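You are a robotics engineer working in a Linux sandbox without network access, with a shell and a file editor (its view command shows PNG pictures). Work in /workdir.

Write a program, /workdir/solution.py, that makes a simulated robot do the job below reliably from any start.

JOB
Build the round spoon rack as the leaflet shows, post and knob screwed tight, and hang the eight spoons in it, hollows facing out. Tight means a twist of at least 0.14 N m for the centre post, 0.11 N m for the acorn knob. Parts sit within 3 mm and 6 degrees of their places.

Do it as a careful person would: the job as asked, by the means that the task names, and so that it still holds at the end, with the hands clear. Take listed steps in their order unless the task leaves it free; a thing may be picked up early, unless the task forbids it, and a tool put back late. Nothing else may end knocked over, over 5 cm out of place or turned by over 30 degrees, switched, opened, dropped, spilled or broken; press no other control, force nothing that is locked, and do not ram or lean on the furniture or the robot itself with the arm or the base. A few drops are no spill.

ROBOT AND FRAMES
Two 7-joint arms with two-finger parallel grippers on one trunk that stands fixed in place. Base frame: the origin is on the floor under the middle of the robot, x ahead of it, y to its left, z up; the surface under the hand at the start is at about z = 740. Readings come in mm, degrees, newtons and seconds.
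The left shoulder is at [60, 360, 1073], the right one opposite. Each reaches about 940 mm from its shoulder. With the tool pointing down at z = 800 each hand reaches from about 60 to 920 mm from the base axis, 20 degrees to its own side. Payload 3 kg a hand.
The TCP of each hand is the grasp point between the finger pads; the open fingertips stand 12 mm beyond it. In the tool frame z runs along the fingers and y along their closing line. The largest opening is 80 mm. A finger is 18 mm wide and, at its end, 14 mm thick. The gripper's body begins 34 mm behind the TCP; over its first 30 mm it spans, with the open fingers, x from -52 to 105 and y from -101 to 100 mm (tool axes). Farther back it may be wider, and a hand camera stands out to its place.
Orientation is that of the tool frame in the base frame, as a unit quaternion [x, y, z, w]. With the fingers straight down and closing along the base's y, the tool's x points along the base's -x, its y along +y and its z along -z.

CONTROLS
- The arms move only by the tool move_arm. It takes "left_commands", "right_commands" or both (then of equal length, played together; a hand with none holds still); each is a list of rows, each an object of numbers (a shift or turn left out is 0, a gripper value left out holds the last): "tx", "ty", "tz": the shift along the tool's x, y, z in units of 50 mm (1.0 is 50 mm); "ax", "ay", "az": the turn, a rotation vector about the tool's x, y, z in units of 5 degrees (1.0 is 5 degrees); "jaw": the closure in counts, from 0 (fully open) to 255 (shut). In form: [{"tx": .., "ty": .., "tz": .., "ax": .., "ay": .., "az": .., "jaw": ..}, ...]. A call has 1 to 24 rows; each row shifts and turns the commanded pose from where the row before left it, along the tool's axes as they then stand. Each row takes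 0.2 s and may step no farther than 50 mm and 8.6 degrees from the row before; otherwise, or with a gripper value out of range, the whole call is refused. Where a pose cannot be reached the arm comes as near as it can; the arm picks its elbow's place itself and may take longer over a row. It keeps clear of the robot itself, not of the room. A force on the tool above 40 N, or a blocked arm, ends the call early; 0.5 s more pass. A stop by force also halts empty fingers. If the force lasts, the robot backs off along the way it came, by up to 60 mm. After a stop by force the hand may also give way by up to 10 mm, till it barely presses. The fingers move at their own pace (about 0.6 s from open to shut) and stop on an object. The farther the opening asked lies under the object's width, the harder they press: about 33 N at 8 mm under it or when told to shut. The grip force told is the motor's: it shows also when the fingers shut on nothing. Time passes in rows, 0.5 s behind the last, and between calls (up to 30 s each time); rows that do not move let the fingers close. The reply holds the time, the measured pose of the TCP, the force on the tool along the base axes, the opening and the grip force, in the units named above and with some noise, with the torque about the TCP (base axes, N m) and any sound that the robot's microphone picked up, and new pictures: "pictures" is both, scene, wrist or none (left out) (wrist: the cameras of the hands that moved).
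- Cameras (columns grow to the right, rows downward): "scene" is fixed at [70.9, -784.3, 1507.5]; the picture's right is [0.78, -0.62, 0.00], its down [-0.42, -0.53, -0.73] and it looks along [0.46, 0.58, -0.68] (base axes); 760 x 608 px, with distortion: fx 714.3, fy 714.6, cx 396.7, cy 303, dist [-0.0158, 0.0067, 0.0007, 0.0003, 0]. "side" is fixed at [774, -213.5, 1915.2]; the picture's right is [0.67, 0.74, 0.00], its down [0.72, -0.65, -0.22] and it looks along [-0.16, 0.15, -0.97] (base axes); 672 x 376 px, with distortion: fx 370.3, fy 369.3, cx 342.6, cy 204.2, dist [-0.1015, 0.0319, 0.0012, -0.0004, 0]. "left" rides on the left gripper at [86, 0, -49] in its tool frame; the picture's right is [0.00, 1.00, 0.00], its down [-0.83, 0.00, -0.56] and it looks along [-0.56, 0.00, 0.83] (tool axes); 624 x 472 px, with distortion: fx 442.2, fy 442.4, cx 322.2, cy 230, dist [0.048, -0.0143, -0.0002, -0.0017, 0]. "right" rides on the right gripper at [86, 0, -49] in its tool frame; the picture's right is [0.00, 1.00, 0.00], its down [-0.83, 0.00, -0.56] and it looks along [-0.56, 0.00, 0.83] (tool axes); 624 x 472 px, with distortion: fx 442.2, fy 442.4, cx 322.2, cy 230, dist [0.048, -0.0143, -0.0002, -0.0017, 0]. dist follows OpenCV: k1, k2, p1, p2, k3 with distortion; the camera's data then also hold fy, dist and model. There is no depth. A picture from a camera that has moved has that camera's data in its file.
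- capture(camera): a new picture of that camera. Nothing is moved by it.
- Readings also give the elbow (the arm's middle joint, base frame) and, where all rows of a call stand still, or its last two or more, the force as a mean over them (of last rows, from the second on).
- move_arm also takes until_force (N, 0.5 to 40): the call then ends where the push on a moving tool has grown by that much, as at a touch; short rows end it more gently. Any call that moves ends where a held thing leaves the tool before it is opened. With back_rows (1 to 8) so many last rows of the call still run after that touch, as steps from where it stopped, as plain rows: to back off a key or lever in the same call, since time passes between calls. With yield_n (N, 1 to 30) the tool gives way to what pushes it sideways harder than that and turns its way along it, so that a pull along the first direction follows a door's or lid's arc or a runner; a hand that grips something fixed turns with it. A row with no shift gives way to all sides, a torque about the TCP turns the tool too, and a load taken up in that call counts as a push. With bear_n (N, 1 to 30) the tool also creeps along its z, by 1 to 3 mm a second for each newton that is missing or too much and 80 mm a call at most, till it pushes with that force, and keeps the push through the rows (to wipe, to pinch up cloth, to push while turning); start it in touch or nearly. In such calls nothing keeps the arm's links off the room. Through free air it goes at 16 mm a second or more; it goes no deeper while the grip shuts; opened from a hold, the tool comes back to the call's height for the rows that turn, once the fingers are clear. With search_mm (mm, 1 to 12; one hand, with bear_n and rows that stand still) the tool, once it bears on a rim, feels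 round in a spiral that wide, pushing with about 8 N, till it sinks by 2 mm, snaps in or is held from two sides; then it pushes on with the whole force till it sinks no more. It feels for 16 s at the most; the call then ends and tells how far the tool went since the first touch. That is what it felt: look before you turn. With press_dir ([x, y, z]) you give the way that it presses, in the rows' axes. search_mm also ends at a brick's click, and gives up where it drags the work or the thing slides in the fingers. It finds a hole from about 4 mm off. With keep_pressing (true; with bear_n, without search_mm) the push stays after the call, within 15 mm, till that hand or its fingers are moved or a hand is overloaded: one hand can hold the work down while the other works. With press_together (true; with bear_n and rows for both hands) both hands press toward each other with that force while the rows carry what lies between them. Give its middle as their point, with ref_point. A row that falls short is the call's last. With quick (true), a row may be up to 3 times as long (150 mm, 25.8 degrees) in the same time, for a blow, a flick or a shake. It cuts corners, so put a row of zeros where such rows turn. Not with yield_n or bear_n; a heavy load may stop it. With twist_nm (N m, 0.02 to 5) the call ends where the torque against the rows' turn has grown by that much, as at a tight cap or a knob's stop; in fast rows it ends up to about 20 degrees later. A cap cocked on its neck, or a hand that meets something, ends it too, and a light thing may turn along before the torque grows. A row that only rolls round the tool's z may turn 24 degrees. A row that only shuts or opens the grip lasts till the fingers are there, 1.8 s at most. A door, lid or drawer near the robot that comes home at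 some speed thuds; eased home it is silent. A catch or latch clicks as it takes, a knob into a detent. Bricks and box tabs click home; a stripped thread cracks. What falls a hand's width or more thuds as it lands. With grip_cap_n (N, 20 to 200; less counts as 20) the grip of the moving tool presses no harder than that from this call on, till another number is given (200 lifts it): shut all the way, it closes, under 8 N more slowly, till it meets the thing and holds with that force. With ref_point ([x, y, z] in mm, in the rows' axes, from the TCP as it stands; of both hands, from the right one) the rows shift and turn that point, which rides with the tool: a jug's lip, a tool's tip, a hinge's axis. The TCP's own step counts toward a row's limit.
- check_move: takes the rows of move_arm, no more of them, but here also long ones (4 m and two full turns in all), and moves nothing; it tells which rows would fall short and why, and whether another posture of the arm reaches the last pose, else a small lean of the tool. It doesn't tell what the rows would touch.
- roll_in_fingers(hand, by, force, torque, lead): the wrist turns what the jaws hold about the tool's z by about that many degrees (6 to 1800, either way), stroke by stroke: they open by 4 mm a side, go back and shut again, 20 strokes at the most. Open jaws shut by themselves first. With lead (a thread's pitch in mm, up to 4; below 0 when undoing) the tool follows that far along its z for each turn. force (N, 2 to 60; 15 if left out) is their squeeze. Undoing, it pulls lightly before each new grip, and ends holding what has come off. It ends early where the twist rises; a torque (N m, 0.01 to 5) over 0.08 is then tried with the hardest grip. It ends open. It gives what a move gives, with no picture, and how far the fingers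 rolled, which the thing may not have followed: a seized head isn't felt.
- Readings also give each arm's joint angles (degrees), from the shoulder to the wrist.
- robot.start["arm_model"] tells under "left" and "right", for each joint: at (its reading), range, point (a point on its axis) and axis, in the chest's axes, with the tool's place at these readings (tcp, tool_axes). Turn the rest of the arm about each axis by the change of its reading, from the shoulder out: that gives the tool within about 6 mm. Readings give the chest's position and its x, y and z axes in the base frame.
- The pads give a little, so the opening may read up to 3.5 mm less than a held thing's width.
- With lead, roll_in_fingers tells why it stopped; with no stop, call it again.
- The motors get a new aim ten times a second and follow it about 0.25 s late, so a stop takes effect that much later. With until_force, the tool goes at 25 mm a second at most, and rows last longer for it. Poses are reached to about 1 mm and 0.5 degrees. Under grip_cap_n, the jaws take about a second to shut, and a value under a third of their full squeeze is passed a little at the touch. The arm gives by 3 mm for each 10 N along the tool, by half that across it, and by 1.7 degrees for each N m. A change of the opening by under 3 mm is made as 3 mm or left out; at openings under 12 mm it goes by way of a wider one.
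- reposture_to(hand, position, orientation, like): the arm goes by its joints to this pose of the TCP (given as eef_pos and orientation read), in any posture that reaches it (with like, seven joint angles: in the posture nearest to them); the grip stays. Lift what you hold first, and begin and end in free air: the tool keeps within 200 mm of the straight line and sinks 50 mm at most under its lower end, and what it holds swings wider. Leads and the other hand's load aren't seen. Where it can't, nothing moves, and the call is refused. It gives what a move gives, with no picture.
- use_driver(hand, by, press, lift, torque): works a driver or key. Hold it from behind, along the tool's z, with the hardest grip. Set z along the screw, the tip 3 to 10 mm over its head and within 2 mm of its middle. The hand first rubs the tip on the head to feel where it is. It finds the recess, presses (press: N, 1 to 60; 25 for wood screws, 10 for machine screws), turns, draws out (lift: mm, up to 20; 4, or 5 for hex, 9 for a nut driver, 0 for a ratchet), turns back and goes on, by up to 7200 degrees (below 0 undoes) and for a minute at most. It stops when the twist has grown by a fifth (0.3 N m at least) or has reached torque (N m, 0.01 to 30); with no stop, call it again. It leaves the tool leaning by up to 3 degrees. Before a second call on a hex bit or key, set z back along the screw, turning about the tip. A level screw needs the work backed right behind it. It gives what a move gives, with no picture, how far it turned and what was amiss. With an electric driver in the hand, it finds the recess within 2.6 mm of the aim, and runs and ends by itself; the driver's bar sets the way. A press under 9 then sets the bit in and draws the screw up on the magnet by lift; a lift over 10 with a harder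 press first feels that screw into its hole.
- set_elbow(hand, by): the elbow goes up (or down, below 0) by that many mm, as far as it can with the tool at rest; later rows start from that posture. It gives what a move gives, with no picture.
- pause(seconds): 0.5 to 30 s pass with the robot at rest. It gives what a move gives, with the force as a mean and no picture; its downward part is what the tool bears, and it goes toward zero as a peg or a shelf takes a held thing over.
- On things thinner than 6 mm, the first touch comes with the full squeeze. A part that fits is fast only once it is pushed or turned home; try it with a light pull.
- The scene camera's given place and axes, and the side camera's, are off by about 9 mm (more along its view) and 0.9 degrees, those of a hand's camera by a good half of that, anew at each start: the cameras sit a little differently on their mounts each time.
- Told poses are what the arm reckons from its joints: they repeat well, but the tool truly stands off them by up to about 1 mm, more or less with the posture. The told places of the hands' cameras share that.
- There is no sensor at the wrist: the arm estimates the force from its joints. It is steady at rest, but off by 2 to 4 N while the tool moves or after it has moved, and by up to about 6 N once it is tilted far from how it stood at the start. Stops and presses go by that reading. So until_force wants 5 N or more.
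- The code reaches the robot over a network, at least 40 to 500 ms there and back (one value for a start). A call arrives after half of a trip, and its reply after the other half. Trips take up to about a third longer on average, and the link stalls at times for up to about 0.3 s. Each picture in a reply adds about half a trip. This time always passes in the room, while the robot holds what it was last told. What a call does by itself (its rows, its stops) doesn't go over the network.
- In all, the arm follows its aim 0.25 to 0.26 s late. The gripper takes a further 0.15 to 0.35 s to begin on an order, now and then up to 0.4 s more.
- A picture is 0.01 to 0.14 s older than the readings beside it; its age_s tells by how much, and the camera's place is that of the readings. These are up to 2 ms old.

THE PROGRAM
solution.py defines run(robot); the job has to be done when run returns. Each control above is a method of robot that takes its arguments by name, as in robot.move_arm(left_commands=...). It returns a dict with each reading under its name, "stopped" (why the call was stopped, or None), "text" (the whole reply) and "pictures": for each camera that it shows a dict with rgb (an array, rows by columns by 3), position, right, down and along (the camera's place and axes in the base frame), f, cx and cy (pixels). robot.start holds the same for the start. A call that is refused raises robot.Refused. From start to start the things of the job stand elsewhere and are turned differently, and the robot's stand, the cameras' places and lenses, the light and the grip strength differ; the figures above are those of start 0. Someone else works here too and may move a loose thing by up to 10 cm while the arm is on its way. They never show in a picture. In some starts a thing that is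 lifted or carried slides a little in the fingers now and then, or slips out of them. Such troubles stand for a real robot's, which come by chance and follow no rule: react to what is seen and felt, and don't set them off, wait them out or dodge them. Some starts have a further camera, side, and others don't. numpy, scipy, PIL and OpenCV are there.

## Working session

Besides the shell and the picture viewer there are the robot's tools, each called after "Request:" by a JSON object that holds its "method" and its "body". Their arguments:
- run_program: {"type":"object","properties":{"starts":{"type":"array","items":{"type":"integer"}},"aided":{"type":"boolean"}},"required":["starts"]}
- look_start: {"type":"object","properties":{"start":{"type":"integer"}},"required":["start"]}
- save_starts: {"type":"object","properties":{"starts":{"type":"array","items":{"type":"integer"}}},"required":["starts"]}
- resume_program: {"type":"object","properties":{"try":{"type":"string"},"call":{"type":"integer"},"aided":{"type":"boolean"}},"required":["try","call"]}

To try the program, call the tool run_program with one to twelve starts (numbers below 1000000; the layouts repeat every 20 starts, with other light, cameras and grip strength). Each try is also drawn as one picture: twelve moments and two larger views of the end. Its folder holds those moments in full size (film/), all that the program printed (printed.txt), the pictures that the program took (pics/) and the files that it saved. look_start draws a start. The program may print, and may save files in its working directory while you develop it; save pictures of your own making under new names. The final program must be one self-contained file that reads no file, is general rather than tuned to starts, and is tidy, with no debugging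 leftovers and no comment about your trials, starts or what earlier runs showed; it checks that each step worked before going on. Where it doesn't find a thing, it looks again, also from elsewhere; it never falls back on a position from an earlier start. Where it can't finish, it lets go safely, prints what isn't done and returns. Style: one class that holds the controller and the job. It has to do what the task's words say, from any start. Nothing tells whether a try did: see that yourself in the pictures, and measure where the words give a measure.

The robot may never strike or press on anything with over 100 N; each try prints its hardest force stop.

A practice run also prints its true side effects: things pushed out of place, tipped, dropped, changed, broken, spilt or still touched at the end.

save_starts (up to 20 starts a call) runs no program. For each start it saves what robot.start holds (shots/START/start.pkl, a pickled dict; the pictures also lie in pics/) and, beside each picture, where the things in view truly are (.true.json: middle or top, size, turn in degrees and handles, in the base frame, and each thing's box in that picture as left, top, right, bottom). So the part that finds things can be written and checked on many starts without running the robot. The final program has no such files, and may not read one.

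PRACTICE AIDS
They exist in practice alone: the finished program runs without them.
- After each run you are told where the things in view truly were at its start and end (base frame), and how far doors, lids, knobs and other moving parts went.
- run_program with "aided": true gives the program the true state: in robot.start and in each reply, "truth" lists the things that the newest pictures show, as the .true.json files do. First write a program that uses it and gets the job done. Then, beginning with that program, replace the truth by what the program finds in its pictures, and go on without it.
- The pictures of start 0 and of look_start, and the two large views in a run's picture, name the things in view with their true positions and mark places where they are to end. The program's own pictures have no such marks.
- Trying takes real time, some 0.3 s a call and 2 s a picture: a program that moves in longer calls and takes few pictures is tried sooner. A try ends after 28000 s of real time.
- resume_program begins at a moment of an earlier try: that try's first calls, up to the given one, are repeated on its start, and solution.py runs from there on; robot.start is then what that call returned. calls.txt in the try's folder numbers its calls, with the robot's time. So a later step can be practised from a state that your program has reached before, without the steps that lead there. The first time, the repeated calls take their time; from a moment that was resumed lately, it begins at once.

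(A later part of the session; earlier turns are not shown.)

```bash
cd /workdir && cat src/20_vision.py
```

```text
# ---------------------------------------------------------------- pictures

def ramp(value, low, high):
    return np.clip((value - low) / (high - low), 0, 1)


def table_colour(pictures):
    """The colour of the table top: the bluest large area of the pictures."""
    colours = np.concatenate([cv2.blur(p["rgb"], (5, 5))[::6, ::6].reshape(-1, 3) for p in pictures]) + 4.0
    blueness = colours[:, 2] / colours[:, 0]
    return np.median(colours[blueness > np.percentile(blueness, 60)], 0)


def place_camera(picture, mount):
    """The camera of a picture; mount (shift and turn in its own axes) corrects the told place."""
    axes = Rotation.from_matrix(np.array([picture["right"], picture["down"], picture["along"]]).T).as_matrix()
    matrix = np.array([[picture["f"], 0, picture["cx"]], [0, picture["fy"], picture["cy"]], [0, 0, 1]])
    return Record(picture=picture, matrix=matrix, dist=np.array(picture["dist"], float),
                  position=picture["position"] + axes @ mount[:3], axes=axes @ turn(mount[3:], 1))


def read_view(picture, mount, table):
    """A camera with its picture's colours, taken against the table's, down to the fingertips."""
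    view = place_camera(picture, mount)
    told = place_camera(picture, np.zeros(6))
    tool = told.axes @ np.array([Y, -X, Z]) @ turn(Y, PLUMB)
    rows = int(project(view, told.position + tool @ ([9, 0, 12] - LENS))[1]) - 6
    colour = ((cv2.GaussianBlur(picture["rgb"].astype(np.float32), (0, 0), 0.8) + 4) / table)[:rows]
    bare = colour[..., 0] < 1.17 * colour[..., 2]
    if bare.mean() > 0.15:
        colour /= np.median(colour[bare][::7], 0)
    red, green, blue = np.log(colour).transpose(2, 0, 1)
    wood, hue = ramp(red - blue, 0.5, 0.7), red - 2 * green + blue
    view.colour = colour.astype(np.float32)
    view.shades = {name: shade.astype(np.float32) for name, shade in dict(
        wood=wood, red=wood * ramp(hue, 0.02, 0.1), pale=wood * ramp(hue, 0.15, 0.05) * ramp(red, -0.15, 0.15),
        table=ramp(red - blue, 0.3, 0.15), solid=ramp(red - blue, 0.15, 0.3)).items()}
    return view


def project(view, points):
    local = (points - view.position) @ view.axes
    x, y = np.moveaxis(local[..., :2] / np.maximum(local[..., 2:], 1), -1, 0)
    k1, k2, p1, p2, _ = view.dist
    r2 = np.minimum(x * x + y * y, 2)
    swell = 1 + k1 * r2 + k2 * r2 * r2
    bent = np.stack([x * swell + 2 * p1 * x * y + p2 * (r2 + 2 * x * x),
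                     y * swell + 2 * p2 * x * y + p1 * (r2 + 2 * y * y)], -1)
    return bent * np.diag(view.matrix)[:2] + view.matrix[:2, 2]


def on_level(view, pixels, height):
    """Where the rays through pixels meet a level plane."""
    if not len(pixels):
        return np.zeros((0, 3))
    flat = cv2.undistortPoints(np.array(pixels, float).reshape(-1, 1, 2), view.matrix, view.dist)[:, 0]
    rays = np.c_[flat, np.ones(len(flat))] @ view.axes.T
    return view.position + rays * ((height - view.position[2]) / rays[:, 2:])


def pixels_per_mm(view, points):
    return view.matrix[0, 0] / np.maximum((points - view.position) @ view.axes[:, 2], 30)


def in_sight(view, pixels, margin=3):
    return np.all((pixels >= margin) & (pixels < np.array(view.colour.shape[1::-1]) - margin), -1)


def sample(image, pixels):
    grid = np.float32(pixels).reshape(len(pixels), -1, 2)
    values = cv2.remap(image, grid, None, cv2.INTER_LINEAR, borderMode=cv2.BORDER_REPLICATE)
    return values.reshape(pixels.shape[:-1] + image.shape[2:])


def disc(radius):
    return cv2.getStructuringElement(cv2.MORPH_ELLIPSE, (2 * int(radius) + 1,) * 2)


# ---------------------------------------------------------------- finding parts

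def level_maps(views, height, middle, reach, cell):
    """The shades as on a level plane, each cell from the view that sees it most steeply."""
    steps = [np.arange(-extent, extent + cell, cell) for extent in np.broadcast_to(reach, 2)]
    places = np.stack(np.broadcast_arrays(middle[0] + steps[0][:, None], middle[1] + steps[1], height), -1)
    slant = np.full(places.shape[:2], 1.5)
    maps = {name: np.zeros(slant.shape, np.float32) for name in views[0].shades}
    for view in views:
        pixels = project(view, places)
        own = length((places - view.position)[..., :2]) / abs(view.position[2] - height)
        better = in_sight(view, pixels) & (own < slant)
        slant[better] = own[better]
        for name, shade in view.shades.items():
            maps[name][better] = sample(shade, pixels)[better]
    return places, maps


def candidates(shape, views, rests, middle, reach):
    """Poses around the middle in which the part's shadow from above matches the views, best first."""
    cell = 2.0 if shape.radius < 20 else 3.0
    level = placed(shape.middle, (rests[0][0] * Z, rests[0][1]))[2]
    size = int(max(length(((piece - shape.middle) @ rests[0][1].T)[:, :2]).max() for piece in shape.pieces) / cell) + 6
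    places, maps = level_maps(views, level, middle, np.add(reach, size * cell), cell)
    own = maps[shape.shade]
    around = maps["table"] + 0.6 * np.maximum(maps["wood"] - own, 0)
    places, found = places[size:-size, size:-size], []
    best, chosen = np.zeros(places.shape[:2]), np.zeros(places.shape[:2], int)
    for number, (_, axes) in enumerate(rests):
        inside = np.zeros((2 * size + 1,) * 2, np.uint8)
        for piece in shape.pieces:
            corners = np.int32(16 * (((piece - shape.middle) @ axes.T)[:, 1::-1] / cell + size))
            cv2.fillConvexPoly(inside, cv2.convexHull(corners), 1, shift=4)
        band = cv2.dilate(inside, disc(3)) - inside
        inside -= cv2.erode(inside, disc(8))
        score = sum(cv2.matchTemplate(shade, np.float32(mask / mask.sum()), cv2.TM_CCORR)
                    for shade, mask in ((own, inside), (around, band))) - 1
        chosen[score > best] = number
        best = np.maximum(best, score)
    while best.max() > 0.25 and len(found) < shape.count + 6:
        peak = np.unravel_index(best.argmax(), best.shape)
        axes = rests[chosen[peak]][1]
        found.append((places[peak] - axes @ shape.middle, axes))
        best[length(places - places[peak]) < min(2 * shape.radius, 100) + 4] = 0
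    return found


def spots(view, mark, scale):
    """Pixels of the spots that look like a mark at so many pixels a mm."""
    sign, radius = mark[0], mark[1] * scale
    colour = cv2.GaussianBlur(view.colour, (0, 0), max(0.4, radius / 5))
    hue = sign * (colour @ np.float32([1, -2, 1])) / cv2.GaussianBlur(colour.mean(2), (0, 0), 2 * radius)
    lift = cv2.morphologyEx(hue, cv2.MORPH_TOPHAT, disc(1.7 * radius + 1))
    peak = cv2.dilate(lift, disc(2 * radius))
    mask = ndimage.binary_fill_holes((lift > 0.45 * peak) & (peak > 0.2))
    _, _, stats, centres = cv2.connectedComponentsWithStats(np.uint8(mask))
    wide, high, area = stats[:, 2:].T
    fitting = (area > 0.6 * radius ** 2) & (area < 9 * radius ** 2) & (area > 0.42 * wide * high)
    return centres[fitting & in_sight(view, centres, 1.3 * radius)]


def nail_pattern(shape, view, height, near, within):
    """The level pose of a wheel that most of the nails in a view agree on, or None."""
    top = np.r_[near[:2], height + shape.marks[0, 2]]
    seen = on_level(view, spots(view, shape.mark, pixels_per_mm(view, top)), top[2])[:, :2]
    best = 5, None
    for heading in np.arange(0, 45, 1.5):
        votes = (seen[:, None] - (shape.marks @ turn(Z, heading).T)[:, :2]).reshape(-1, 2)
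        votes = votes[length(votes - near[:2]) < within]
        if len(votes):
            backing = cKDTree(votes).query_ball_point(votes, 2.2, return_length=True)
            if backing.max() > best[0]:
                best = backing.max(), (np.r_[votes[backing.argmax()], height], turn(Z, heading))
    return best[1]


def mark_ties(shape, pose, view, gate):
    """Marks of the part, and the pixels of spots within the gate (mm) of where they should show."""
    points = placed(shape.marks, pose)
    pixels, scale = project(view, points), pixels_per_mm(view, points)
    shown = in_sight(view, pixels, 4)
    seen = spots(view, shape.mark, np.median(scale[shown])) if shown.any() else []
    if not len(seen):
        return np.zeros((0, 3)), np.zeros((0, 2))
    gaps = cdist(pixels, seen)
    tied = shown & (gaps.min(1) < gate * scale + 0.5) & (gaps.argmin(0)[gaps.argmin(1)] == np.arange(len(pixels)))
    return shape.marks[tied], seen[gaps.argmin(1)[tied]]


def outline(shape, pose, view):
    """Points of the part that lie on its outline in a view, with their pixels and outward normals."""
    found, walls = [], []
    for piece in shape.pieces:
        pixels = project(view, placed(piece, pose))
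        order = cv2.convexHull(np.float32(pixels), returnPoints=False)[:, 0]
        sides = np.roll(pixels[order], -1, 0) - pixels[order]
        normals = sides[:, ::-1] * [1, -1] / (length(sides)[:, None] + 1e-9)
        walls.append((normals, (normals * pixels[order]).sum(1)))
        ends = np.r_[0, np.cumsum(length(sides))]
        side, share = np.divmod(np.interp(np.arange(1, min(ends[-1], 6000), 3), ends, np.arange(len(ends))), 1)
        side, share = side.astype(int), share[:, None]
        found.append(np.c_[piece[order[side]] * (1 - share) + piece[np.roll(order, -1)[side]] * share, normals[side]])
    points, normals = np.hsplit(np.concatenate(found), [3])
    pixels = project(view, placed(points, pose))
    keep = in_sight(view, pixels, 5)
    for wall, offset in walls:
        keep &= ((pixels + normals) @ wall.T > offset).any(1)
    return points[keep], pixels[keep], normals[keep]


def edge_ties(shape, pose, view, gate):
    """Outline points with their normals and the pixel of the part's edge within the gate (mm) of each."""
    points, pixels, normals = outline(shape, pose, view)
    if not len(points):
        return points, normals, pixels, np.zeros(0)
    reach = max(2.5, gate * np.median(pixels_per_mm(view, placed(points, pose))))
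    steps = np.arange(-reach - 2, reach + 2.1, 0.5)
    across = pixels[:, None] + normals[:, None] * steps[:, None]
    colour, shade = sample(view.colour, across), sample(view.shades[shape.shade], across)
    change = (colour[:, 5:-3] - colour[:, 3:-5]) / colour.mean((1, 2), keepdims=True)
    change = length(change - 0.7 * change.mean(2, keepdims=True))
    likely = change * (0.2 + shade[:, :-8]) * (1.2 - shade[:, 8:]) / (1 + (steps[4:-4] / reach) ** 2)
    best = steps[4:-4][likely.argmax(1)]
    weight = (change * (np.abs(steps[4:-4] - best[:, None]) < 1.6)) ** 2 + 1e-12
    offset = (weight * steps[4:-4]).sum(1) / weight.sum(1)
    return points, normals, pixels + normals * offset[:, None], ramp(likely.max(1), 0.01, 0.05)


def adjust(misses, change, scale, trust=1.0):
    """Robust least squares for unknowns that are each expected within about 1 of zero."""
    for _ in range(4):
        miss = misses(change)
        gain = (np.array([misses(change + step) for step in 1e-3 * np.eye(len(change))]) - miss) * 1e3
        weighed = gain * trust / (1 + (miss / scale) ** 2)
        change = change - np.linalg.solve(weighed @ gain.T + 0.2 * np.eye(len(change)), weighed @ miss + 0.2 * change)
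    return change


def nudged(pose, change, frame):
    """The pose after a shift along the frame's axes and a turn about them."""
    swing = turn(frame[1] @ change[3:], 1)
    return frame[0] + frame[1] @ change[:3] + swing @ (pose[0] - frame[0]), swing @ pose[1]


def fit(shape, pose, views, play, frame=None, gate=4.0):
    """Moves a pose till the part's marks and outline lie on those in the views.

    play tells how far it may be off, as shifts and turns in the frame. Gives the pose, the number
    of marks that were met and the share of the outline that was.
    """
    def misses(change):
        at = nudged(pose, change * play, frame)
        return np.concatenate(
            [(project(view, placed(points, at)) - pixels).ravel() for view, points, pixels in marks] +
            [((project(view, placed(points, at)) - pixels) * normals).sum(1)
             for view, points, normals, pixels, _ in lines])

    frame, change = frame or (placed(shape.middle, pose), np.eye(3)), np.zeros(6)
    for width in (gate, gate / 2, min(gate / 2, 1.5), 1.0):
        now = nudged(pose, change * play, frame)
        marks = [(view, *mark_ties(shape, now, view, width)) for view in views]
        lines = [(view, *edge_ties(shape, now, view, width)) for view in views if shape.mark is not NAIL]
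        count = 2 * sum(len(tie[1]) for tie in marks)
        sure = np.concatenate([line[4] for line in lines] + [[]])
        scale = np.mean([pixels_per_mm(view, placed(shape.middle, now)) for view in views])
        trust = np.r_[np.ones(count), sure * 25 * len(views) / (len(sure) + 50)]
        change = adjust(misses, change, 0.5 + 0.25 * width * scale, trust)
    miss = np.abs(misses(change))
    return Record(pose=nudged(pose, change * play, frame), marks=(length(miss[:count].reshape(-1, 2)) < 2).sum(),
                  outline=(sure * (miss[count:] < 0.8 + 0.3 * scale)).sum() / (len(sure) + 5))


def convincing(shape, match):
    return match.marks >= 6 if shape.mark is NAIL else match.outline > 0.5


def hole_darkness(shape, pose, view):
    """How much less red a wheel is at the places of its holes than between them."""
    spokes = ring(50, 16, 22.5)[:, None] + ring(1.5, 6) + shape.marks[0, 2] * Z
    red = sample(view.colour[..., 0], project(view, placed(spokes, pose))).mean(1)
    return 1 - np.median(red[::2]) / np.median(red[1::2])


def match_on_table(shape, pose, view, slack=0.0):
    """Fits a part that rests on the table near a pose; slack is how far the camera may be off."""
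    if shape.mark is NAIL:
        pose = nail_pattern(shape, view, pose[0][2], pose[0], 25) or pose
        matches = [fit(shape, (pose[0], pose[1] @ turn(Z, half)), [view], [3, 3, slack, 0, 0, 3]) for half in (0, 22.5)]
        return max(matches, key=lambda match: match.marks + 3 * hole_darkness(shape, match.pose, view))
    if shape is not SPOON:
        return fit(shape, pose, [view], [6, 6, slack, 0, 0, 10 * (shape is BLOCK or not is_upright(pose))], gate=6)
    matches = [fit(shape, (pose[0], pose[1] @ turn(Z, roll)), [view], [6, 6, 8, 2, 2, 5], gate=5) for roll in (0, 180)]
    match = max(matches, key=lambda match: match.marks + match.outline + 0.3 * (match.pose[1][2, 0] < 0))
    place, axes = placed(70 * Z, match.pose), match.pose[1]
    if slack or abs(place[2] - TRAY) > 6 or axes[2, 0] < 0.99 or abs(axes[2, 2]) > 0.06:
        return match
    axes = turn(Z, heading_of(axes[:, 2])) @ SPOON.rests[0][0][1]
    place = on_level(view, project(view, place), TRAY)[0]
    return fit(shape, (place - 70 * axes[:, 2], axes), [view], [3, 3, 0, 0, 0, 2], gate=2)


def best_view(views, point):
    return min(views, key=lambda view: length(project(view, point) - np.divide(view.colour.shape[1::-1], 2)))


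def recognise(shape, poses, views, slack=0.0):
    """Of guessed poses on the table, those that the views bear out, made exact, best first."""
    matches = [match_on_table(shape, pose, best_view(views, placed(shape.middle, pose)), slack) for pose in poses]
    found = []
    for match in sorted(matches, key=lambda match: -match.marks - match.outline):
        gaps = [length(placed(shape.middle, match.pose) - placed(shape.middle, other)) for other in found]
        if convincing(shape, match) and min(gaps, default=np.inf) > 1.6 * shape.radius:
            found.append(match.pose)
    return found


def alike(shape, pose, other):
    """A wheel's pose turned by whole steps till it is most like the other."""
    steps = np.round(heading_of((pose[1].T @ other[1])[:, 0]) / 45) if shape.mark is NAIL else 0
    return pose[0], pose[1] @ turn(Z, 45 * steps)


def calibrate(shape, poses, sightings, play):
    """The camera's mount from pictures of marks. A sighting is a view and the poses as they seem in it."""
    ties = [(view.picture, number, *mark_ties(shape, pose, view, 1.5))
            for view, seeming in sightings for number, pose in enumerate(seeming) if pose]
    plays = np.array([[5, 5, 12, 1, 1, 1]] + [play] * len(poses))

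    def misses(change):
        mount, *nudges = change.reshape(-1, 6) * plays
        moved = [nudged(pose, nudge, (placed(shape.middle, pose), np.eye(3))) for pose, nudge in zip(poses, nudges)]
        return np.concatenate([(project(place_camera(picture, mount), placed(points, moved[number])) - pixels).ravel()
                               for picture, number, points, pixels in ties] + [[0]])

    change = np.zeros(plays.size)
    for scale in (30, 4, 1):
        change = adjust(misses, change, scale)
    miss = np.abs(misses(change))
    return Record(mount=change[:6] * plays[0], met=(miss < 1.5).sum() // 2, share=(miss < 1.5).mean())
```

```bash
cd /workdir && cat src/30_motion.py
```

```text
class Trouble(Exception):
    """A step did not work."""


class OutOfReach(Trouble):
    """A hand cannot get to where it is needed."""


class RackBuilder:
    """The controller of both arms and the job."""

    def __init__(self, robot):
        self.robot = robot
        self.now = robot.start
        self.arm = {hand: read_arm(robot.start, hand) for hand in HANDS}
        self.aim = {hand: self.pose(hand) for hand in HANDS}
        self.mount = {hand: np.zeros(6) for hand in HANDS}
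        self.table = {}
        self.held = {hand: None for hand in HANDS}
        self.loose = {shape.name: [] for shape in KINDS}
        self.built = []
        self.rack = None
        self.leaflet = []
        self.ground = None
        self.stale = False
        self.calibrated = False
        self.driven = {}
        self.tight = []
        self.spun = 0.0
        self.random = np.random.default_rng(0)

    # ------------------------------------------------------------ readings and plain moves

    def pose(self, hand):
        return np.array(self.now[hand + "_eef_pos"]), Rotation.from_quat(self.now[hand + "_orientation"]).as_matrix()

    def posture(self, hand):
        return np.array(self.now[hand + "_joint angles"])

    def width(self, hand):
        return self.now[hand + "_width"]

    def force(self, hand):
        return np.array(self.now[hand + "_contact_force"])

    def send(self, hand, rows, **options):
        """Plays rows on one hand and tells whether they ran to their end."""
        for first in range(0, len(rows), 24):
            self.now = self.robot.move_arm(**{hand + "_commands": rows[first:first + 24]}, **options)
            if self.now["stopped"]:
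                break
        return not self.now["stopped"]

    def move(self, hand, position=None, axes=None, step=45.0, rest=0, **options):
        """Moves the tool in a straight line, step mm a row, and tells whether it got through."""
        start, start_axes = self.aim[hand]
        position = start if position is None else np.array(position, float)
        axes = start_axes if axes is None else axes
        swing = Rotation.from_matrix(start_axes.T @ axes).as_rotvec(degrees=True)
        count = max(1, int(np.ceil(max(length(position - start) / step, length(swing) / 8))))
        rows = []
        for row in range(count):
            frame = start_axes @ turn(swing, row / count)
            values = np.r_[(position - start) @ frame / 50, swing / 5] / count
            rows.append(dict(zip(("tx", "ty", "tz", "ax", "ay", "az"), values.tolist())))
        through = self.send(hand, rows + [{}] * rest, **options)
        self.keep_aim(hand, position, axes)
        self.check_hold(hand)
        return through

    def check_hold(self, hand):
        held = self.held[hand]
        if held and self.width(hand) < held.width - 5:
            self.held[hand], self.stale = None, True
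            raise Trouble(f"the {held.shape.name} slipped out of the {hand} hand")

    def keep_aim(self, hand, position, axes):
        """Takes the pose as the commanded one, but the measured pose if the hand did not get there."""
        true_position, true_axes = self.pose(hand)
        askew = np.degrees(Rotation.from_matrix(axes.T @ true_axes).magnitude())
        missed = self.now["stopped"] or length(true_position - position) > 16 or askew > 3
        self.aim[hand] = (true_position, true_axes) if missed else (position, axes)

    def shift(self, hand, offset, **options):
        return self.move(hand, self.aim[hand][0] + offset, **options)

    def roll(self, hand, degrees, step=20.0, lead=0.0):
        """Turns the tool about its fingers, clockwise when they point down; it advances by lead in each turn."""
        position, axes = self.aim[hand]
        count, advance = int(np.ceil(abs(degrees) / step)), lead * degrees / 360
        through = self.send(hand, [{"az": degrees / count / 5, "tz": advance / count / 50}] * count)
        self.keep_aim(hand, position + advance * axes[:, 2], axes @ turn(Z, degrees))
        if not through:
            raise Trouble(f"the {hand} hand was stopped while it turned")

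    def home_in(self, hand, point, target, axes, heights):
        """Brings a point of the tool frame down over the target, working off what the joints' friction leaves.

        Gives the position to command for the point to be at the target.
        """
        aim = target - axes @ point
        for height in heights:
            if not self.move(hand, aim + height * Z, axes, step=5, rest=1, until_force=14):
                raise Trouble(f"the {hand} hand met something on its way down")
            aim = aim + np.clip(target - placed(point, self.pose(hand)), -1.5, 1.5) * [1, 1, 0]
        return aim

    def lower(self, hand, goal, force):
        """Pushes down to the goal till it meets the force twice at one height, and eases off.

        Gives the way that is left.
        """
        height = np.inf
        for _ in range(5):
            through = self.move(hand, goal - force / STIFFNESS * Z, step=5, until_force=force)
            height, before = self.pose(hand)[0][2], height
            if through or before - height < 0.8 or height < goal[2] + 1:
                break
        self.move(hand, np.r_[goal[:2], height])
        return self.pose(hand)[0][2] - goal[2]

    def jaws(self, hand, width):
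        self.send(hand, [{"jaw": float(np.clip(255 * (1 - width / 80), 0, 255))}])
        return self.width(hand)

    # ------------------------------------------------------------ ways through the room

    def solids(self, but=()):
        """What stands on the table, but for the named kinds of loose parts and the rack."""
        things = [(shape, pose) for shape in KINDS if shape.name not in but for pose in self.loose[shape.name]]
        if "rack" not in but:
            things += [(shape, chained(self.rack, pose)) for shape, pose in self.built]
        return self.leaflet + [solid for shape, pose in things for solid in solids_of(shape, pose)]

    def carried(self, hand, opening=None):
        """Balls in the tool frame that cover the fingers and what they hold."""
        out = (self.width(hand) if opening is None else opening) / 2 + 7
        fingers = [(0, side * out, z, 9) for side in (-1, 1) for z in (3, -14, -30)]
        return fingers + (balls_of(self.held[hand].shape, self.held[hand].pose) if self.held[hand] else [])

    def clearance(self, hand, postures, extra=(), but=()):
        """The least gap in each posture to the table, the things on it, the trunk and the other arm."""
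        centres, radii = body_balls(self.arm[hand], postures, extra)
        gaps = np.minimum(centres[..., 2] - TABLE, distance_to(drum([-30, 0], 190, 0, 1800), centres))
        low = centres[..., 2] - radii < TABLE + 330
        for solid in self.solids(but):
            gaps[low] = np.minimum(gaps[low], distance_to(solid, centres[low]))
        other = OTHER[hand]
        if other not in but:
            (others,), other_radii = body_balls(self.arm[other], self.posture(other)[None],
                                                self.carried(other) if extra else ())
            apart = cdist(centres.reshape(-1, 3), others) - other_radii
            gaps = np.minimum(gaps, apart.min(1).reshape(gaps.shape))
        return (gaps - radii).min(1)

    def rate(self, hand, options, but=(), tries=10):
        """Ranks options (cost, poses) by how well the arm can pass through their poses in straight lines.

        The fingers and their load have to be clear only at the first pose. Gives (cost, number of the
        option, first posture) for each option that is in reach and clear.
        """
        arm, here = self.arm[hand], self.posture(hand)
        count = len(options) * tries
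        seeds = arm.at + self.random.normal(size=(count, 7)) * [30, 20, 40, 20, 50, 25, 0]
        seeds[:, 6] = self.random.uniform(arm.low[6], arm.high[6], count)
        seeds[::tries] = here
        postures = np.clip(seeds, arm.low, arm.high)
        cost = np.repeat([float(option[0]) for option in options], tries)
        for leg in range(len(options[0][1])):
            positions, axes = (np.repeat([option[1][leg][part] for option in options], tries, 0) for part in (0, 1))
            postures, miss = solve_postures(arm, positions, axes, postures, *((12,) if leg else (40, 0.5)))
            if not leg:
                first = postures
                cost += np.abs(first - here) @ JOINT_COST / 200 + (first[:, 2] / 60) ** 2
            room = np.minimum(postures - arm.low, arm.high - postures).min(1)
            gap = self.clearance(hand, postures, () if leg else self.carried(hand), but)
            cost += np.maximum(0, 25 - room) ** 2 / 100 + np.maximum(0, 30 - gap) ** 2 / (300 if leg else 100)
            cost[(miss > 1) | (room < 5) | (gap < 2)] = np.inf
        best = cost.reshape(-1, tries).argmin(1) + tries * np.arange(len(options))
        return sorted(((cost[i], i // tries, first[i]) for i in best if np.isfinite(cost[i])), key=lambda r: r[0])

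    def reach(self, hand, options, but=()):
        """Takes the hand to the first pose of the best option, whose number it gives."""
        for _ in range(2):
            for _, number, posture in self.rate(hand, options, but)[:4]:
                if self.travel(hand, posture, options[number][1][0]):
                    return number
        raise OutOfReach(f"the {hand} hand finds no way to {np.round(options[0][1][-1][0])}")

    def route(self, hand, goal):
        """Postures between which the joints can go straight from here to the goal, or None."""
        arm, here = self.arm[hand], self.posture(hand)
        carried = self.carried(hand)
        ends = np.minimum(25, self.clearance(hand, np.array([here, goal]), carried) - 2)

        def clear(a, b):
            way = np.linspace(a, b, int(np.abs(b - a).max() / 3) + 3)
            tcp = tool_poses(arm, np.r_[[here, goal], way])[0]
            gone = length(tcp[2:, None] - tcp[:2])
            return np.all(self.clearance(hand, way, carried) >= np.minimum(25, (ends + gone / 8).min(1)))

        def span(*stops):
            return length(np.diff([here, *stops, goal], axis=0) * JOINT_COST).sum()

        if clear(here, goal):
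            return [goal]
        count = 150
        around = here + (goal - here) * self.random.choice([0, 0.25, 0.5, 0.75, 1], (count, 1))
        positions, axes = tool_poses(arm, around)
        positions += self.random.uniform([-1, -0.6, 0], [0.3, 0.6, 1.2], (count, 3)) * self.random.uniform(40, 300, (count, 1))
        stops = solve_postures(arm, positions, axes, around, 12)[0]
        stops = np.clip(stops, arm.low + 6, arm.high - 6)
        stops = sorted(stops[self.clearance(hand, stops, carried) > 30], key=span)[:70]
        early, late = [], []
        for stop in stops:
            before, after = clear(here, stop), clear(stop, goal)
            if before and after:
                return [stop, goal]
            early += [stop] * bool(before)
            late += [stop] * bool(after)
        for a, b in sorted(product(early, late), key=lambda pair: span(*pair))[:150]:
            if clear(a, b):
                return [a, b, goal]
        return None

    def travel(self, hand, goal, pose):
        """Goes to a posture and its pose by a clear route, and tells whether it got there."""
        arm, stops = self.arm[hand], self.route(hand, goal)
        if stops is None:
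            return False
        while stops:
            here = self.posture(hand)
            positions, axes = tool_poses(arm, np.linspace(here, stops[0], 9))
            bulge = length(positions - np.linspace(positions[0], positions[-1], 9)).max()
            if bulge < 60 and positions[:, 2].min() > min(positions[[0, -1], 2]) - 30:
                position, orientation = pose if len(stops) == 1 else (positions[-1], axes[-1])
                try:
                    self.now = self.robot.reposture_to(
                        hand=hand, position=np.array(position, float).tolist(), like=stops[0].tolist(),
                        orientation=Rotation.from_matrix(orientation).as_quat().tolist())
                except self.robot.Refused:
                    if np.abs(stops[0] - here).max() < 20:
                        return False
                else:
                    self.keep_aim(hand, position, orientation)
                    self.check_hold(hand)
                    if self.now["stopped"]:
                        return False
                    stops.pop(0)
                    continue
            stops.insert(0, (here + stops[0]) / 2)
        return True

    def park(self, hand):
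        place = np.array([330, 560 if hand == LEFT else -560, 1150.0])
        if length(self.pose(hand)[0] - place) > 20:
            self.reach(hand, [(0, [(place, facing(0))])])
```

```bash
cd /workdir && cat src/40_look.py
```

```text
    # ------------------------------------------------------------ looking

    def picture(self, hand):
        return self.robot.capture(camera=hand)["pictures"][hand]

    def look(self, hand):
        return read_view(self.picture(hand), self.mount[hand], self.table[hand])

    def aim_camera(self, hand, target, distance, heading=None, lean=PLUMB):
        """Points the hand's camera at the target, as nearly in the wanted way as it can."""
        swings = (0, -30, 30, -60, 60, -90, 90) if heading is None else (0, -15, 15, -30, 30)
        self.reach(hand, [(abs(swing) / (60 if heading is None else 10) + abs(more_lean) / 8 + farther / 40,
                           [viewpoint(target, distance + farther, (heading or 0) + swing, lean + more_lean)])
                          for swing in swings for more_lean in (0, -12, -24) for farther in (0, 60, 120)])

    def sweep(self):
        """Pictures of the whole table, each with the hand that took it."""
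        pictures = []
        for hand, rows in ((LEFT, (350, 50)), (RIGHT, (-200, -520))):
            self.park(OTHER[hand])
            for y, xs in zip(rows, ((420, 750), (750, 420))):
                for x in xs:
                    self.aim_camera(hand, np.array([x, y, TABLE]), 490, heading=0)
                    pictures.append((hand, self.picture(hand)))
        return pictures

    def read_views(self, pictures):
        return [read_view(picture, self.mount[hand], self.table[hand]) for hand, picture in pictures]

    def mounted(self, shape):
        return [seat for other, seat in self.built if other is shape]

    def open_seats(self, shape):
        return [seat for seat in SEATS[shape.name] if all(length(seat[0] - full[0]) > 1 for full in self.mounted(shape))]

    def spot(self, shape, views, middle, reach, slack=0.0):
        """Finds the loose parts of one kind around the middle and notes them in place of what was noted there."""
        count = shape.count - len(self.mounted(shape)) - sum(bool(held) and held.shape is shape for held in self.held.values())
        taken = self.solids(but=(shape.name, "spindle") if shape is BLOCK else (shape.name,))
        poses = [pose for rests in shape.rests for pose in candidates(shape, views, rests, middle, reach)]
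        poses = [pose for pose in poses
                 if all(distance_to(solid, placed(shape.middle, pose) + [0 * Z, 10 * Z]).min() > 3 for solid in taken)]
        if shape is SPINDLE:
            poses += [(hole, np.eye(3)) for block in self.loose["block"] for hole in placed(BLOCK_HOLES, block)]
        found = recognise(shape, poses, views, slack)[:count]
        unseen = [pose for pose in self.loose[shape.name]
                  if np.any(np.abs(placed(shape.middle, pose) - middle)[:2] > np.subtract(reach, 10))
                  and all(length(pose[0] - other[0]) > 20 for other in found)]
        self.loose[shape.name] = (found + unseen)[:count]
        return found

    def take_stock(self, views):
        """Notes the loose parts and the free ground that views of the whole table show."""
        self.loose = {shape.name: [] for shape in KINDS}
        for shape in KINDS:
            if len(self.mounted(shape)) < shape.count:
                self.spot(shape, views, WORKSPACE, EXTENT)
        places, maps = level_maps(views, TABLE, WORKSPACE, EXTENT, 4)
        self.ground = places, 4 * ndimage.distance_transform_edt(ndimage.binary_closing(maps["table"] > 0.5))

    def survey(self):
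        """Calibrates both hand cameras and notes what lies on the table."""
        pictures = self.sweep()
        self.table = {hand: table_colour([picture for taker, picture in pictures if taker == hand]) for hand in HANDS}
        views = self.read_views(pictures)
        self.take_stock(views)
        for edge, axes in candidates(LEAFLET_EDGE, views, *LEAFLET_EDGE.rests, [800, -100], [220, 380])[:1]:
            leaning = axes @ turn(Y, 30)
            self.leaflet = [box(edge + 150 * leaning[:, 2], [8, 235, 160], leaning)]
        self.calibrate_camera(RIGHT, WHEEL, [8, 8, 0.5, 0.1, 0.1, 3])
        self.calibrate_camera(LEFT, SPOON, [8, 8, 6, 1, 1, 3])
        self.take_stock(self.read_views(pictures))
        self.calibrated = True

    def calibrate_camera(self, hand, shape, play):
        """Works out the camera's mount from views of the marks on parts of one kind."""
        self.park(OTHER[hand])
        for _ in range(3):
            self.search(shape, hand, slack=8)
            poses = sorted(self.loose[shape.name], key=lambda pose: pose[0][0])[:4]
            target = np.mean([placed(shape.marks.mean(0), pose) for pose in poses], 0)
            sightings = []
            for distance, heading, lean in ((280, 0, PLUMB), (210, 60, 20), (220, 0, 0), (210, -70, 20), (170, 0, 28)):
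                try:
                    self.aim_camera(hand, target, distance, heading, lean)
                except OutOfReach:
                    continue
                view = self.look(hand)
                matches = [match_on_table(shape, pose, view, slack=10) for pose in poses]
                sightings.append((view, [alike(shape, match.pose, pose) if match.marks >= 4 else None
                                         for match, pose in zip(matches, poses)]))
            result = calibrate(shape, poses, sightings, play)
            if result.met >= 36 and result.share > 0.85:
                self.mount[hand] = result.mount
                return
        raise Trouble(f"the {hand} camera could not be calibrated")

    def search(self, shape, hand, near=None, slack=0.0, anywhere=False):
        """Looks for a kind of part from above where it was last seen, then all over the table."""
        known = self.loose[shape.name]
        if near is None and known:
            near = placed(shape.middle, known[0])
        if near is not None and not anywhere:
            for looker in (hand, OTHER[hand]):
                try:
                    self.park(OTHER[looker])
                    self.aim_camera(looker, np.r_[near[:2], TABLE], 360)
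                except OutOfReach:
                    continue
                views = [self.look(looker)]
                if shape is SPINDLE:
                    self.spot(BLOCK, views, near, 170)
                if self.spot(shape, views, near, 130, slack):
                    return
                break
        self.take_stock(self.read_views(self.sweep()))
        if not self.loose[shape.name]:
            raise Trouble(f"no {shape.name} is to be seen")

    def see_load(self, hand, view):
        """Measures how the held part sits in the fingers."""
        held, tool = self.held[hand], self.pose(hand)
        pivot, best = chained(tool, (held.pivot, np.eye(3))), None
        for slide, pitch in product((0, 5, -5, 11), (0, 4, -4, 9, -9)):
            guess = nudged(chained(tool, held.taken), np.r_[-slide * tool[1][2], 0, pitch, 0], pivot)
            match = fit(held.shape, guess, [view], LOAD_PLAY, pivot)
            match.worth = match.outline + match.marks / 10 - (abs(slide) + abs(pitch)) / 200
            best = match if best is None or match.worth > best.worth else best
            if best.worth > 0.75 + 0.3 * (held.shape is SPOON):
                break
        if convincing(held.shape, best):
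            held.pose = relative(tool, best.pose)
        return best

    def see_rack(self, view, turns=(0,), guess=None):
        """Measures where the mounted wheel is, which may have been turned clockwise by about one of the angles."""
        place, axes = guess or self.rack
        match = max((fit(WHEEL, (place, axes @ turn(Z, -angle)), [view], [3, 3, 0.3, 0, 0, 2]) for angle in turns),
                    key=lambda match: match.marks)
        if match.marks < 4:
            return False
        found = alike(WHEEL, (np.r_[match.pose[0][:2], TABLE + WHEEL_HEIGHT], match.pose[1]), self.rack)
        self.spun += heading_of((found[1].T @ self.rack[1])[:, 0])
        self.rack = found
        return True

    def find_rack(self):
        """Looks for the rack from above and gives the view."""
        self.park(LEFT)
        for distance, heading in ((250, None), (380, 40), (380, -40)):
            self.aim_camera(RIGHT, self.rack[0], distance, heading)
            view = self.look(RIGHT)
            guess = nail_pattern(WHEEL, view, self.rack[0][2], self.rack[0], 150)
            if guess and self.see_rack(view, (0, 22.5), guess):
                return view
        raise Trouble("the wheel is not to be seen on its foot")

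    def check_rack(self):
        """Measures the rack's place from where the right hand is, and gives the view."""
        view = self.look(RIGHT)
        if not self.see_rack(view, (0, 4, -4)):
            self.shift(RIGHT, 50 * Z, step=15)
            self.find_rack()
            raise Trouble("the rack is not where it was")
        return view
```

```bash
cd /workdir && cat src/50_hands.py
```

```text
    # ------------------------------------------------------------ taking, passing and setting down

    def close_on(self, hand, shape, pose, along, width):
        """Shuts the jaws on a part, which they centre between them, and checks that they hold it."""
        found = self.jaws(hand, 0)
        if not width - 7 < found < width + 1.5:
            self.jaws(hand, max(found, width) + 14)
            raise Trouble(f"the {hand} hand missed the {shape.name}")
        inside = relative(self.pose(hand), pose)
        pivot = placed(along * Z, inside)
        inside = inside[0] - pivot[1] * Y, inside[1]
        self.held[hand] = Record(shape=shape, pose=inside, taken=inside, pivot=pivot * [1, 0, 1], width=found, rest=pose)

    def let_go(self, hand, lift, spare=14):
        self.held[hand], width = None, self.held[hand].width
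        self.jaws(hand, width + spare)
        self.shift(hand, lift * Z, step=15)

    def grips(self, pose, leans=(0, -12, 10, -24)):
        """The ways (cost, tool axes) to take a part from the table; more lean leaves no room to pass it on."""
        if is_upright(pose):
            return [(abs(heading) / 90, facing(heading)) for heading in range(-150, 181, 30)]
        heading = heading_of(pose[1][:, 2])
        return [(abs(lean) / 6 + abs(roll) / 5, turn(toward(heading), roll) @ facing(heading, lean))
                for lean in leans for roll in (0, 12, -12)]

    def grasp(self, hand, shape, pose, grips):
        """Takes a loose part from the table and lifts it."""
        along, width = shape.upper if is_upright(pose) else shape.lower
        hover = shape.height - along + 55 if is_upright(pose) else 85

        def grip_point(pose):
            point = placed(along * Z, pose)
            return point if is_upright(pose) else np.r_[point[:2], max(point[2] + 2.5, TABLE + 13.5)]

        self.jaws(hand, width + (11 if width < 20 else 18))
        swings = range(0, 91, 15) if shape in (POST, KNOB) and is_upright(pose) else (0,)
        options = [(cost, [(grip_point(pose) + hover * Z, axes)] + [(grip_point(pose), turn(Z, swing) @ axes) for swing in swings])
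                   for cost, axes in grips]
        axes = grips[self.reach(hand, options)][1]
        match = match_on_table(shape, pose, self.look(hand))
        if not convincing(shape, match):
            self.shift(hand, 60 * Z)
            self.search(shape, hand, placed(shape.middle, pose))
            raise Trouble(f"the {shape.name} is not where it was")
        if not is_upright(pose):
            axes = turn(Z, heading_of(match.pose[1][:, 2]) - heading_of(pose[1][:, 2])) @ axes
        self.loose[shape.name] = [match.pose if other is pose else other for other in self.loose[shape.name]]
        self.move(hand, grip_point(match.pose) + (hover - 30) * Z, axes, step=20)
        self.home_in(hand, np.zeros(3), grip_point(match.pose), axes, (14, 6, 0))
        self.close_on(hand, shape, match.pose, along, width)
        if swings[-1]:
            centred, self.held[hand] = chained(self.pose(hand), self.held[hand].pose), None
            self.jaws(hand, width + 18)
            self.roll(hand, -swings[-1])
            self.close_on(hand, shape, centred, along, width)
        self.loose[shape.name] = [other for other in self.loose[shape.name] if other is not match.pose]
        self.shift(hand, 30 * Z, step=10)
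        self.shift(hand, (75 if shape is SPINDLE else 35) * Z, step=25)

    def tool_for(self, hand, target, heading):
        """The tool pose, as near the heading as the part allows, that holds it upright at the target."""
        held = self.held[hand]
        wanted = heading_of((target[1].T @ facing(heading) @ held.pose[1])[:, 0])
        axes = target[1] @ turn(Z, held.shape.step * np.round(wanted / held.shape.step)) @ held.pose[1].T
        return target[0] - axes @ held.pose[0], axes

    def free_spots(self, radius, near):
        """Well spread places (cost, spot) on the bare table with that much room, and with room for the hand."""
        places, room = self.ground
        places = places[::3, ::3][room[::3, ::3] > radius]
        cramp = np.zeros(len(places))
        for solid in self.solids():
            cramp = np.maximum(cramp, (125 - distance_to(solid, places + 80 * Z)) * (solid.centre[2] > TABLE + 30))
            cramp[distance_to(solid, places + (solid.centre[2] - TABLE) * Z) < radius] = np.inf
        axis = (self.rack or self.loose["foot"][0])[0]
        cost = length((places - near)[:, :2]) / 150 + cramp / 12 + np.maximum(0, 230 - length((places - axis)[:, :2])) / 12
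        spots = []
        while np.isfinite(cost).any() and len(spots) < 12:
            spots.append((cost.min(), places[cost.argmin()]))
            cost[length(places - spots[-1][1]) < 45] = np.inf
        return spots

    def put_down(self, hand, near, rests):
        """Lays the held part on a free spot in one of the ways (cost, height, axes) and notes it there."""
        held = self.held[hand]
        shape = held.shape
        options, poses = [], []
        for remoteness, spot in self.free_spots(max(shape.radius + 15, 30 + shape.height / 3), near):
            for cost, height, axes in rests:
                poses.append((np.r_[(spot - axes @ (shape.height / 2 * Z))[:2], height], axes))
                tool = axes @ held.pose[1].T
                down = poses[-1][0] - tool @ held.pose[0]
                options.append((cost + remoteness, [(down + 70 * Z, tool), (down, tool)]))
        if not options:
            raise Trouble("the table has no free spot")
        number = self.reach(hand, options)
        down = options[number][1][1][0]
        self.move(hand, down + 22 * Z, step=20)
        if self.lower(hand, down, 6) > 8:
            raise Trouble(f"the {shape.name} met something on the table")
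        self.loose[shape.name].insert(0, poses[number])
        self.let_go(hand, shape.height + 10 if is_upright(poses[number]) else 60, spare=20)

    def stand(self, hand):
        """Sets the held part upright on the table."""
        held, level = self.held[hand], (0 * Z, np.eye(3))
        near = held.rest[0] if held.shape.mark is NAIL else np.array([self.table_edge() + 110, -100, TABLE])
        self.put_down(hand, near, [(abs(heading) / 90, TABLE, self.tool_for(hand, level, heading)[1] @ held.pose[1])
                                   for heading in range(-135, 181, 45)])

    def bring_near(self, shape, pose):
        """Moves a lying part to where the left hand can take it the right way round."""
        heading = heading_of(pose[1][:, 2])
        grips = self.grips(pose, (0, 12, -12, 24, -24, 36))
        grips += [(cost, turn(Z, 180) @ axes) for cost, axes in grips]
        for hand in (RIGHT, LEFT):
            try:
                self.park(OTHER[hand])
                self.grasp(hand, shape, pose, grips)
            except OutOfReach:
                continue
            place, axes = self.held[hand].rest
            return self.put_down(hand, np.array([480, 60, TABLE]), [
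                (abs(wanted + 30) / 60, place[2], turn(Z, wanted - heading) @ axes) for wanted in range(-120, 61, 30)])
        raise OutOfReach(f"no hand can get at the {shape.name}")

    def present(self):
        """Holds the left hand's part upright where the right one can take it; gives the right hand's ways to it."""
        held = self.held[LEFT]
        places, room = self.ground
        options, takes = [], []
        for x, y, z in product((400, 480, 560, 640), (0, 100, 200, 300), (915, 960)):
            if room.flat[length(places[..., :2] - [x, y]).argmin()] == 0 and x < self.table_edge() + 70:
                continue
            for heading in (-130, -105, -80):
                axes = facing(heading, -90)
                part_axes = turn(Z, heading_of((axes @ held.pose[1])[:, 0]))
                axes = part_axes @ held.pose[1].T
                place = np.array([x, y, z])
                options.append(((z - 915) / 30, [(place, axes), (place - 90 * axes[:, 2], axes)]))
                takes.append((heading, chained((place, axes), held.pose)))
        best = self.rate(LEFT, options, but=(RIGHT,), tries=5)[:24]
        if best:
            both = self.rate(RIGHT, [(cost, self.takes(held.shape, *takes[number])[0][1]) for cost, number, _ in best],
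                             but=(LEFT,))
            for _, rank, _ in both[:4]:
                _, number, posture = best[rank]
                if self.travel(LEFT, posture, options[number][1][0]):
                    return takes[number][0]
        raise OutOfReach(f"the hands find no place to pass the {held.shape.name}")

    def table_edge(self):
        places, room = self.ground
        return places[..., 0][room > 30].min() - 30

    def takes(self, shape, heading, pose):
        """The right hand's ways (cost, poses) to take a part from above that the left one points toward the heading."""
        along = max(shape.upper[0], shape.lower[0] + 27)
        point, up = placed(along * Z, pose), pose[1][:, 2]
        backs = [(0, pose[1][:, 0])] if shape is SPOON else [
            (abs(swing) / 20, unit(np.cross(np.cross(up, toward(heading + swing)), up))) for swing in (0, 25, -25, 50, -50)]
        return [(cost, [(point + (shape.height - along + 50) * up, axes), (point, axes)])
                for cost, back in backs for axes in [np.array([back, np.cross(back, up), -up]).T]]

    def hand_over(self):
        """Passes a part that the left hand took lying to the right hand, upright."""
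        shape = self.held[LEFT].shape
        self.park(RIGHT)
        self.jaws(RIGHT, shape.upper[1] + 20)
        heading = self.present()
        if shape is SPOON:
            self.see_load(LEFT, self.look(LEFT))
        held = self.held[LEFT]
        pose = chained(self.pose(LEFT), held.pose)
        options = self.takes(shape, heading, pose)
        point, axes = options[self.reach(RIGHT, options)][1][1]
        self.move(RIGHT, point - (shape.height - shape.upper[0] + 20) * axes[:, 2], step=20)
        self.home_in(RIGHT, np.zeros(3), point, axes, (10, 0))
        self.close_on(RIGHT, shape, pose, (point - pose[0]) @ pose[1][:, 2], shape.upper[1])
        self.held[LEFT] = None
        self.jaws(LEFT, held.width + 22)
        self.shift(LEFT, -90 * self.aim[LEFT][1][:, 2], step=25)
        self.park(LEFT)

    def next_part(self, shape):
        """The pose of the loose part of a kind that is to be taken next."""
        if self.stale or not self.loose[shape.name]:
            self.stale = False
            self.search(shape, RIGHT, anywhere=True)
        return min(self.loose[shape.name], key=lambda pose: pose[0][0] + pose[0][1] / 10)

    def fetch(self, shape):
        """Gets a part upright into the right hand, however it rests."""
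        if self.held[RIGHT] and self.held[RIGHT].shape is not shape:
            self.stand(RIGHT)
        if not any(self.held.values()):
            pose = self.next_part(shape)
            hand = RIGHT if is_upright(pose) else LEFT
            self.park(OTHER[hand])
            try:
                self.grasp(hand, shape, pose, self.grips(pose))
            except OutOfReach:
                if hand == RIGHT:
                    raise
                self.bring_near(shape, pose)
                raise Trouble(f"the {shape.name} had to be moved first")
        if self.held[LEFT]:
            self.hand_over()

    def upend(self, shape):
        """Sees to it that the post or the knob stands on the table."""
        in_hand = any(held and held.shape is shape for held in self.held.values())
        if in_hand or not is_upright(self.next_part(shape)):
            self.fetch(shape)
            self.stand(RIGHT)
```

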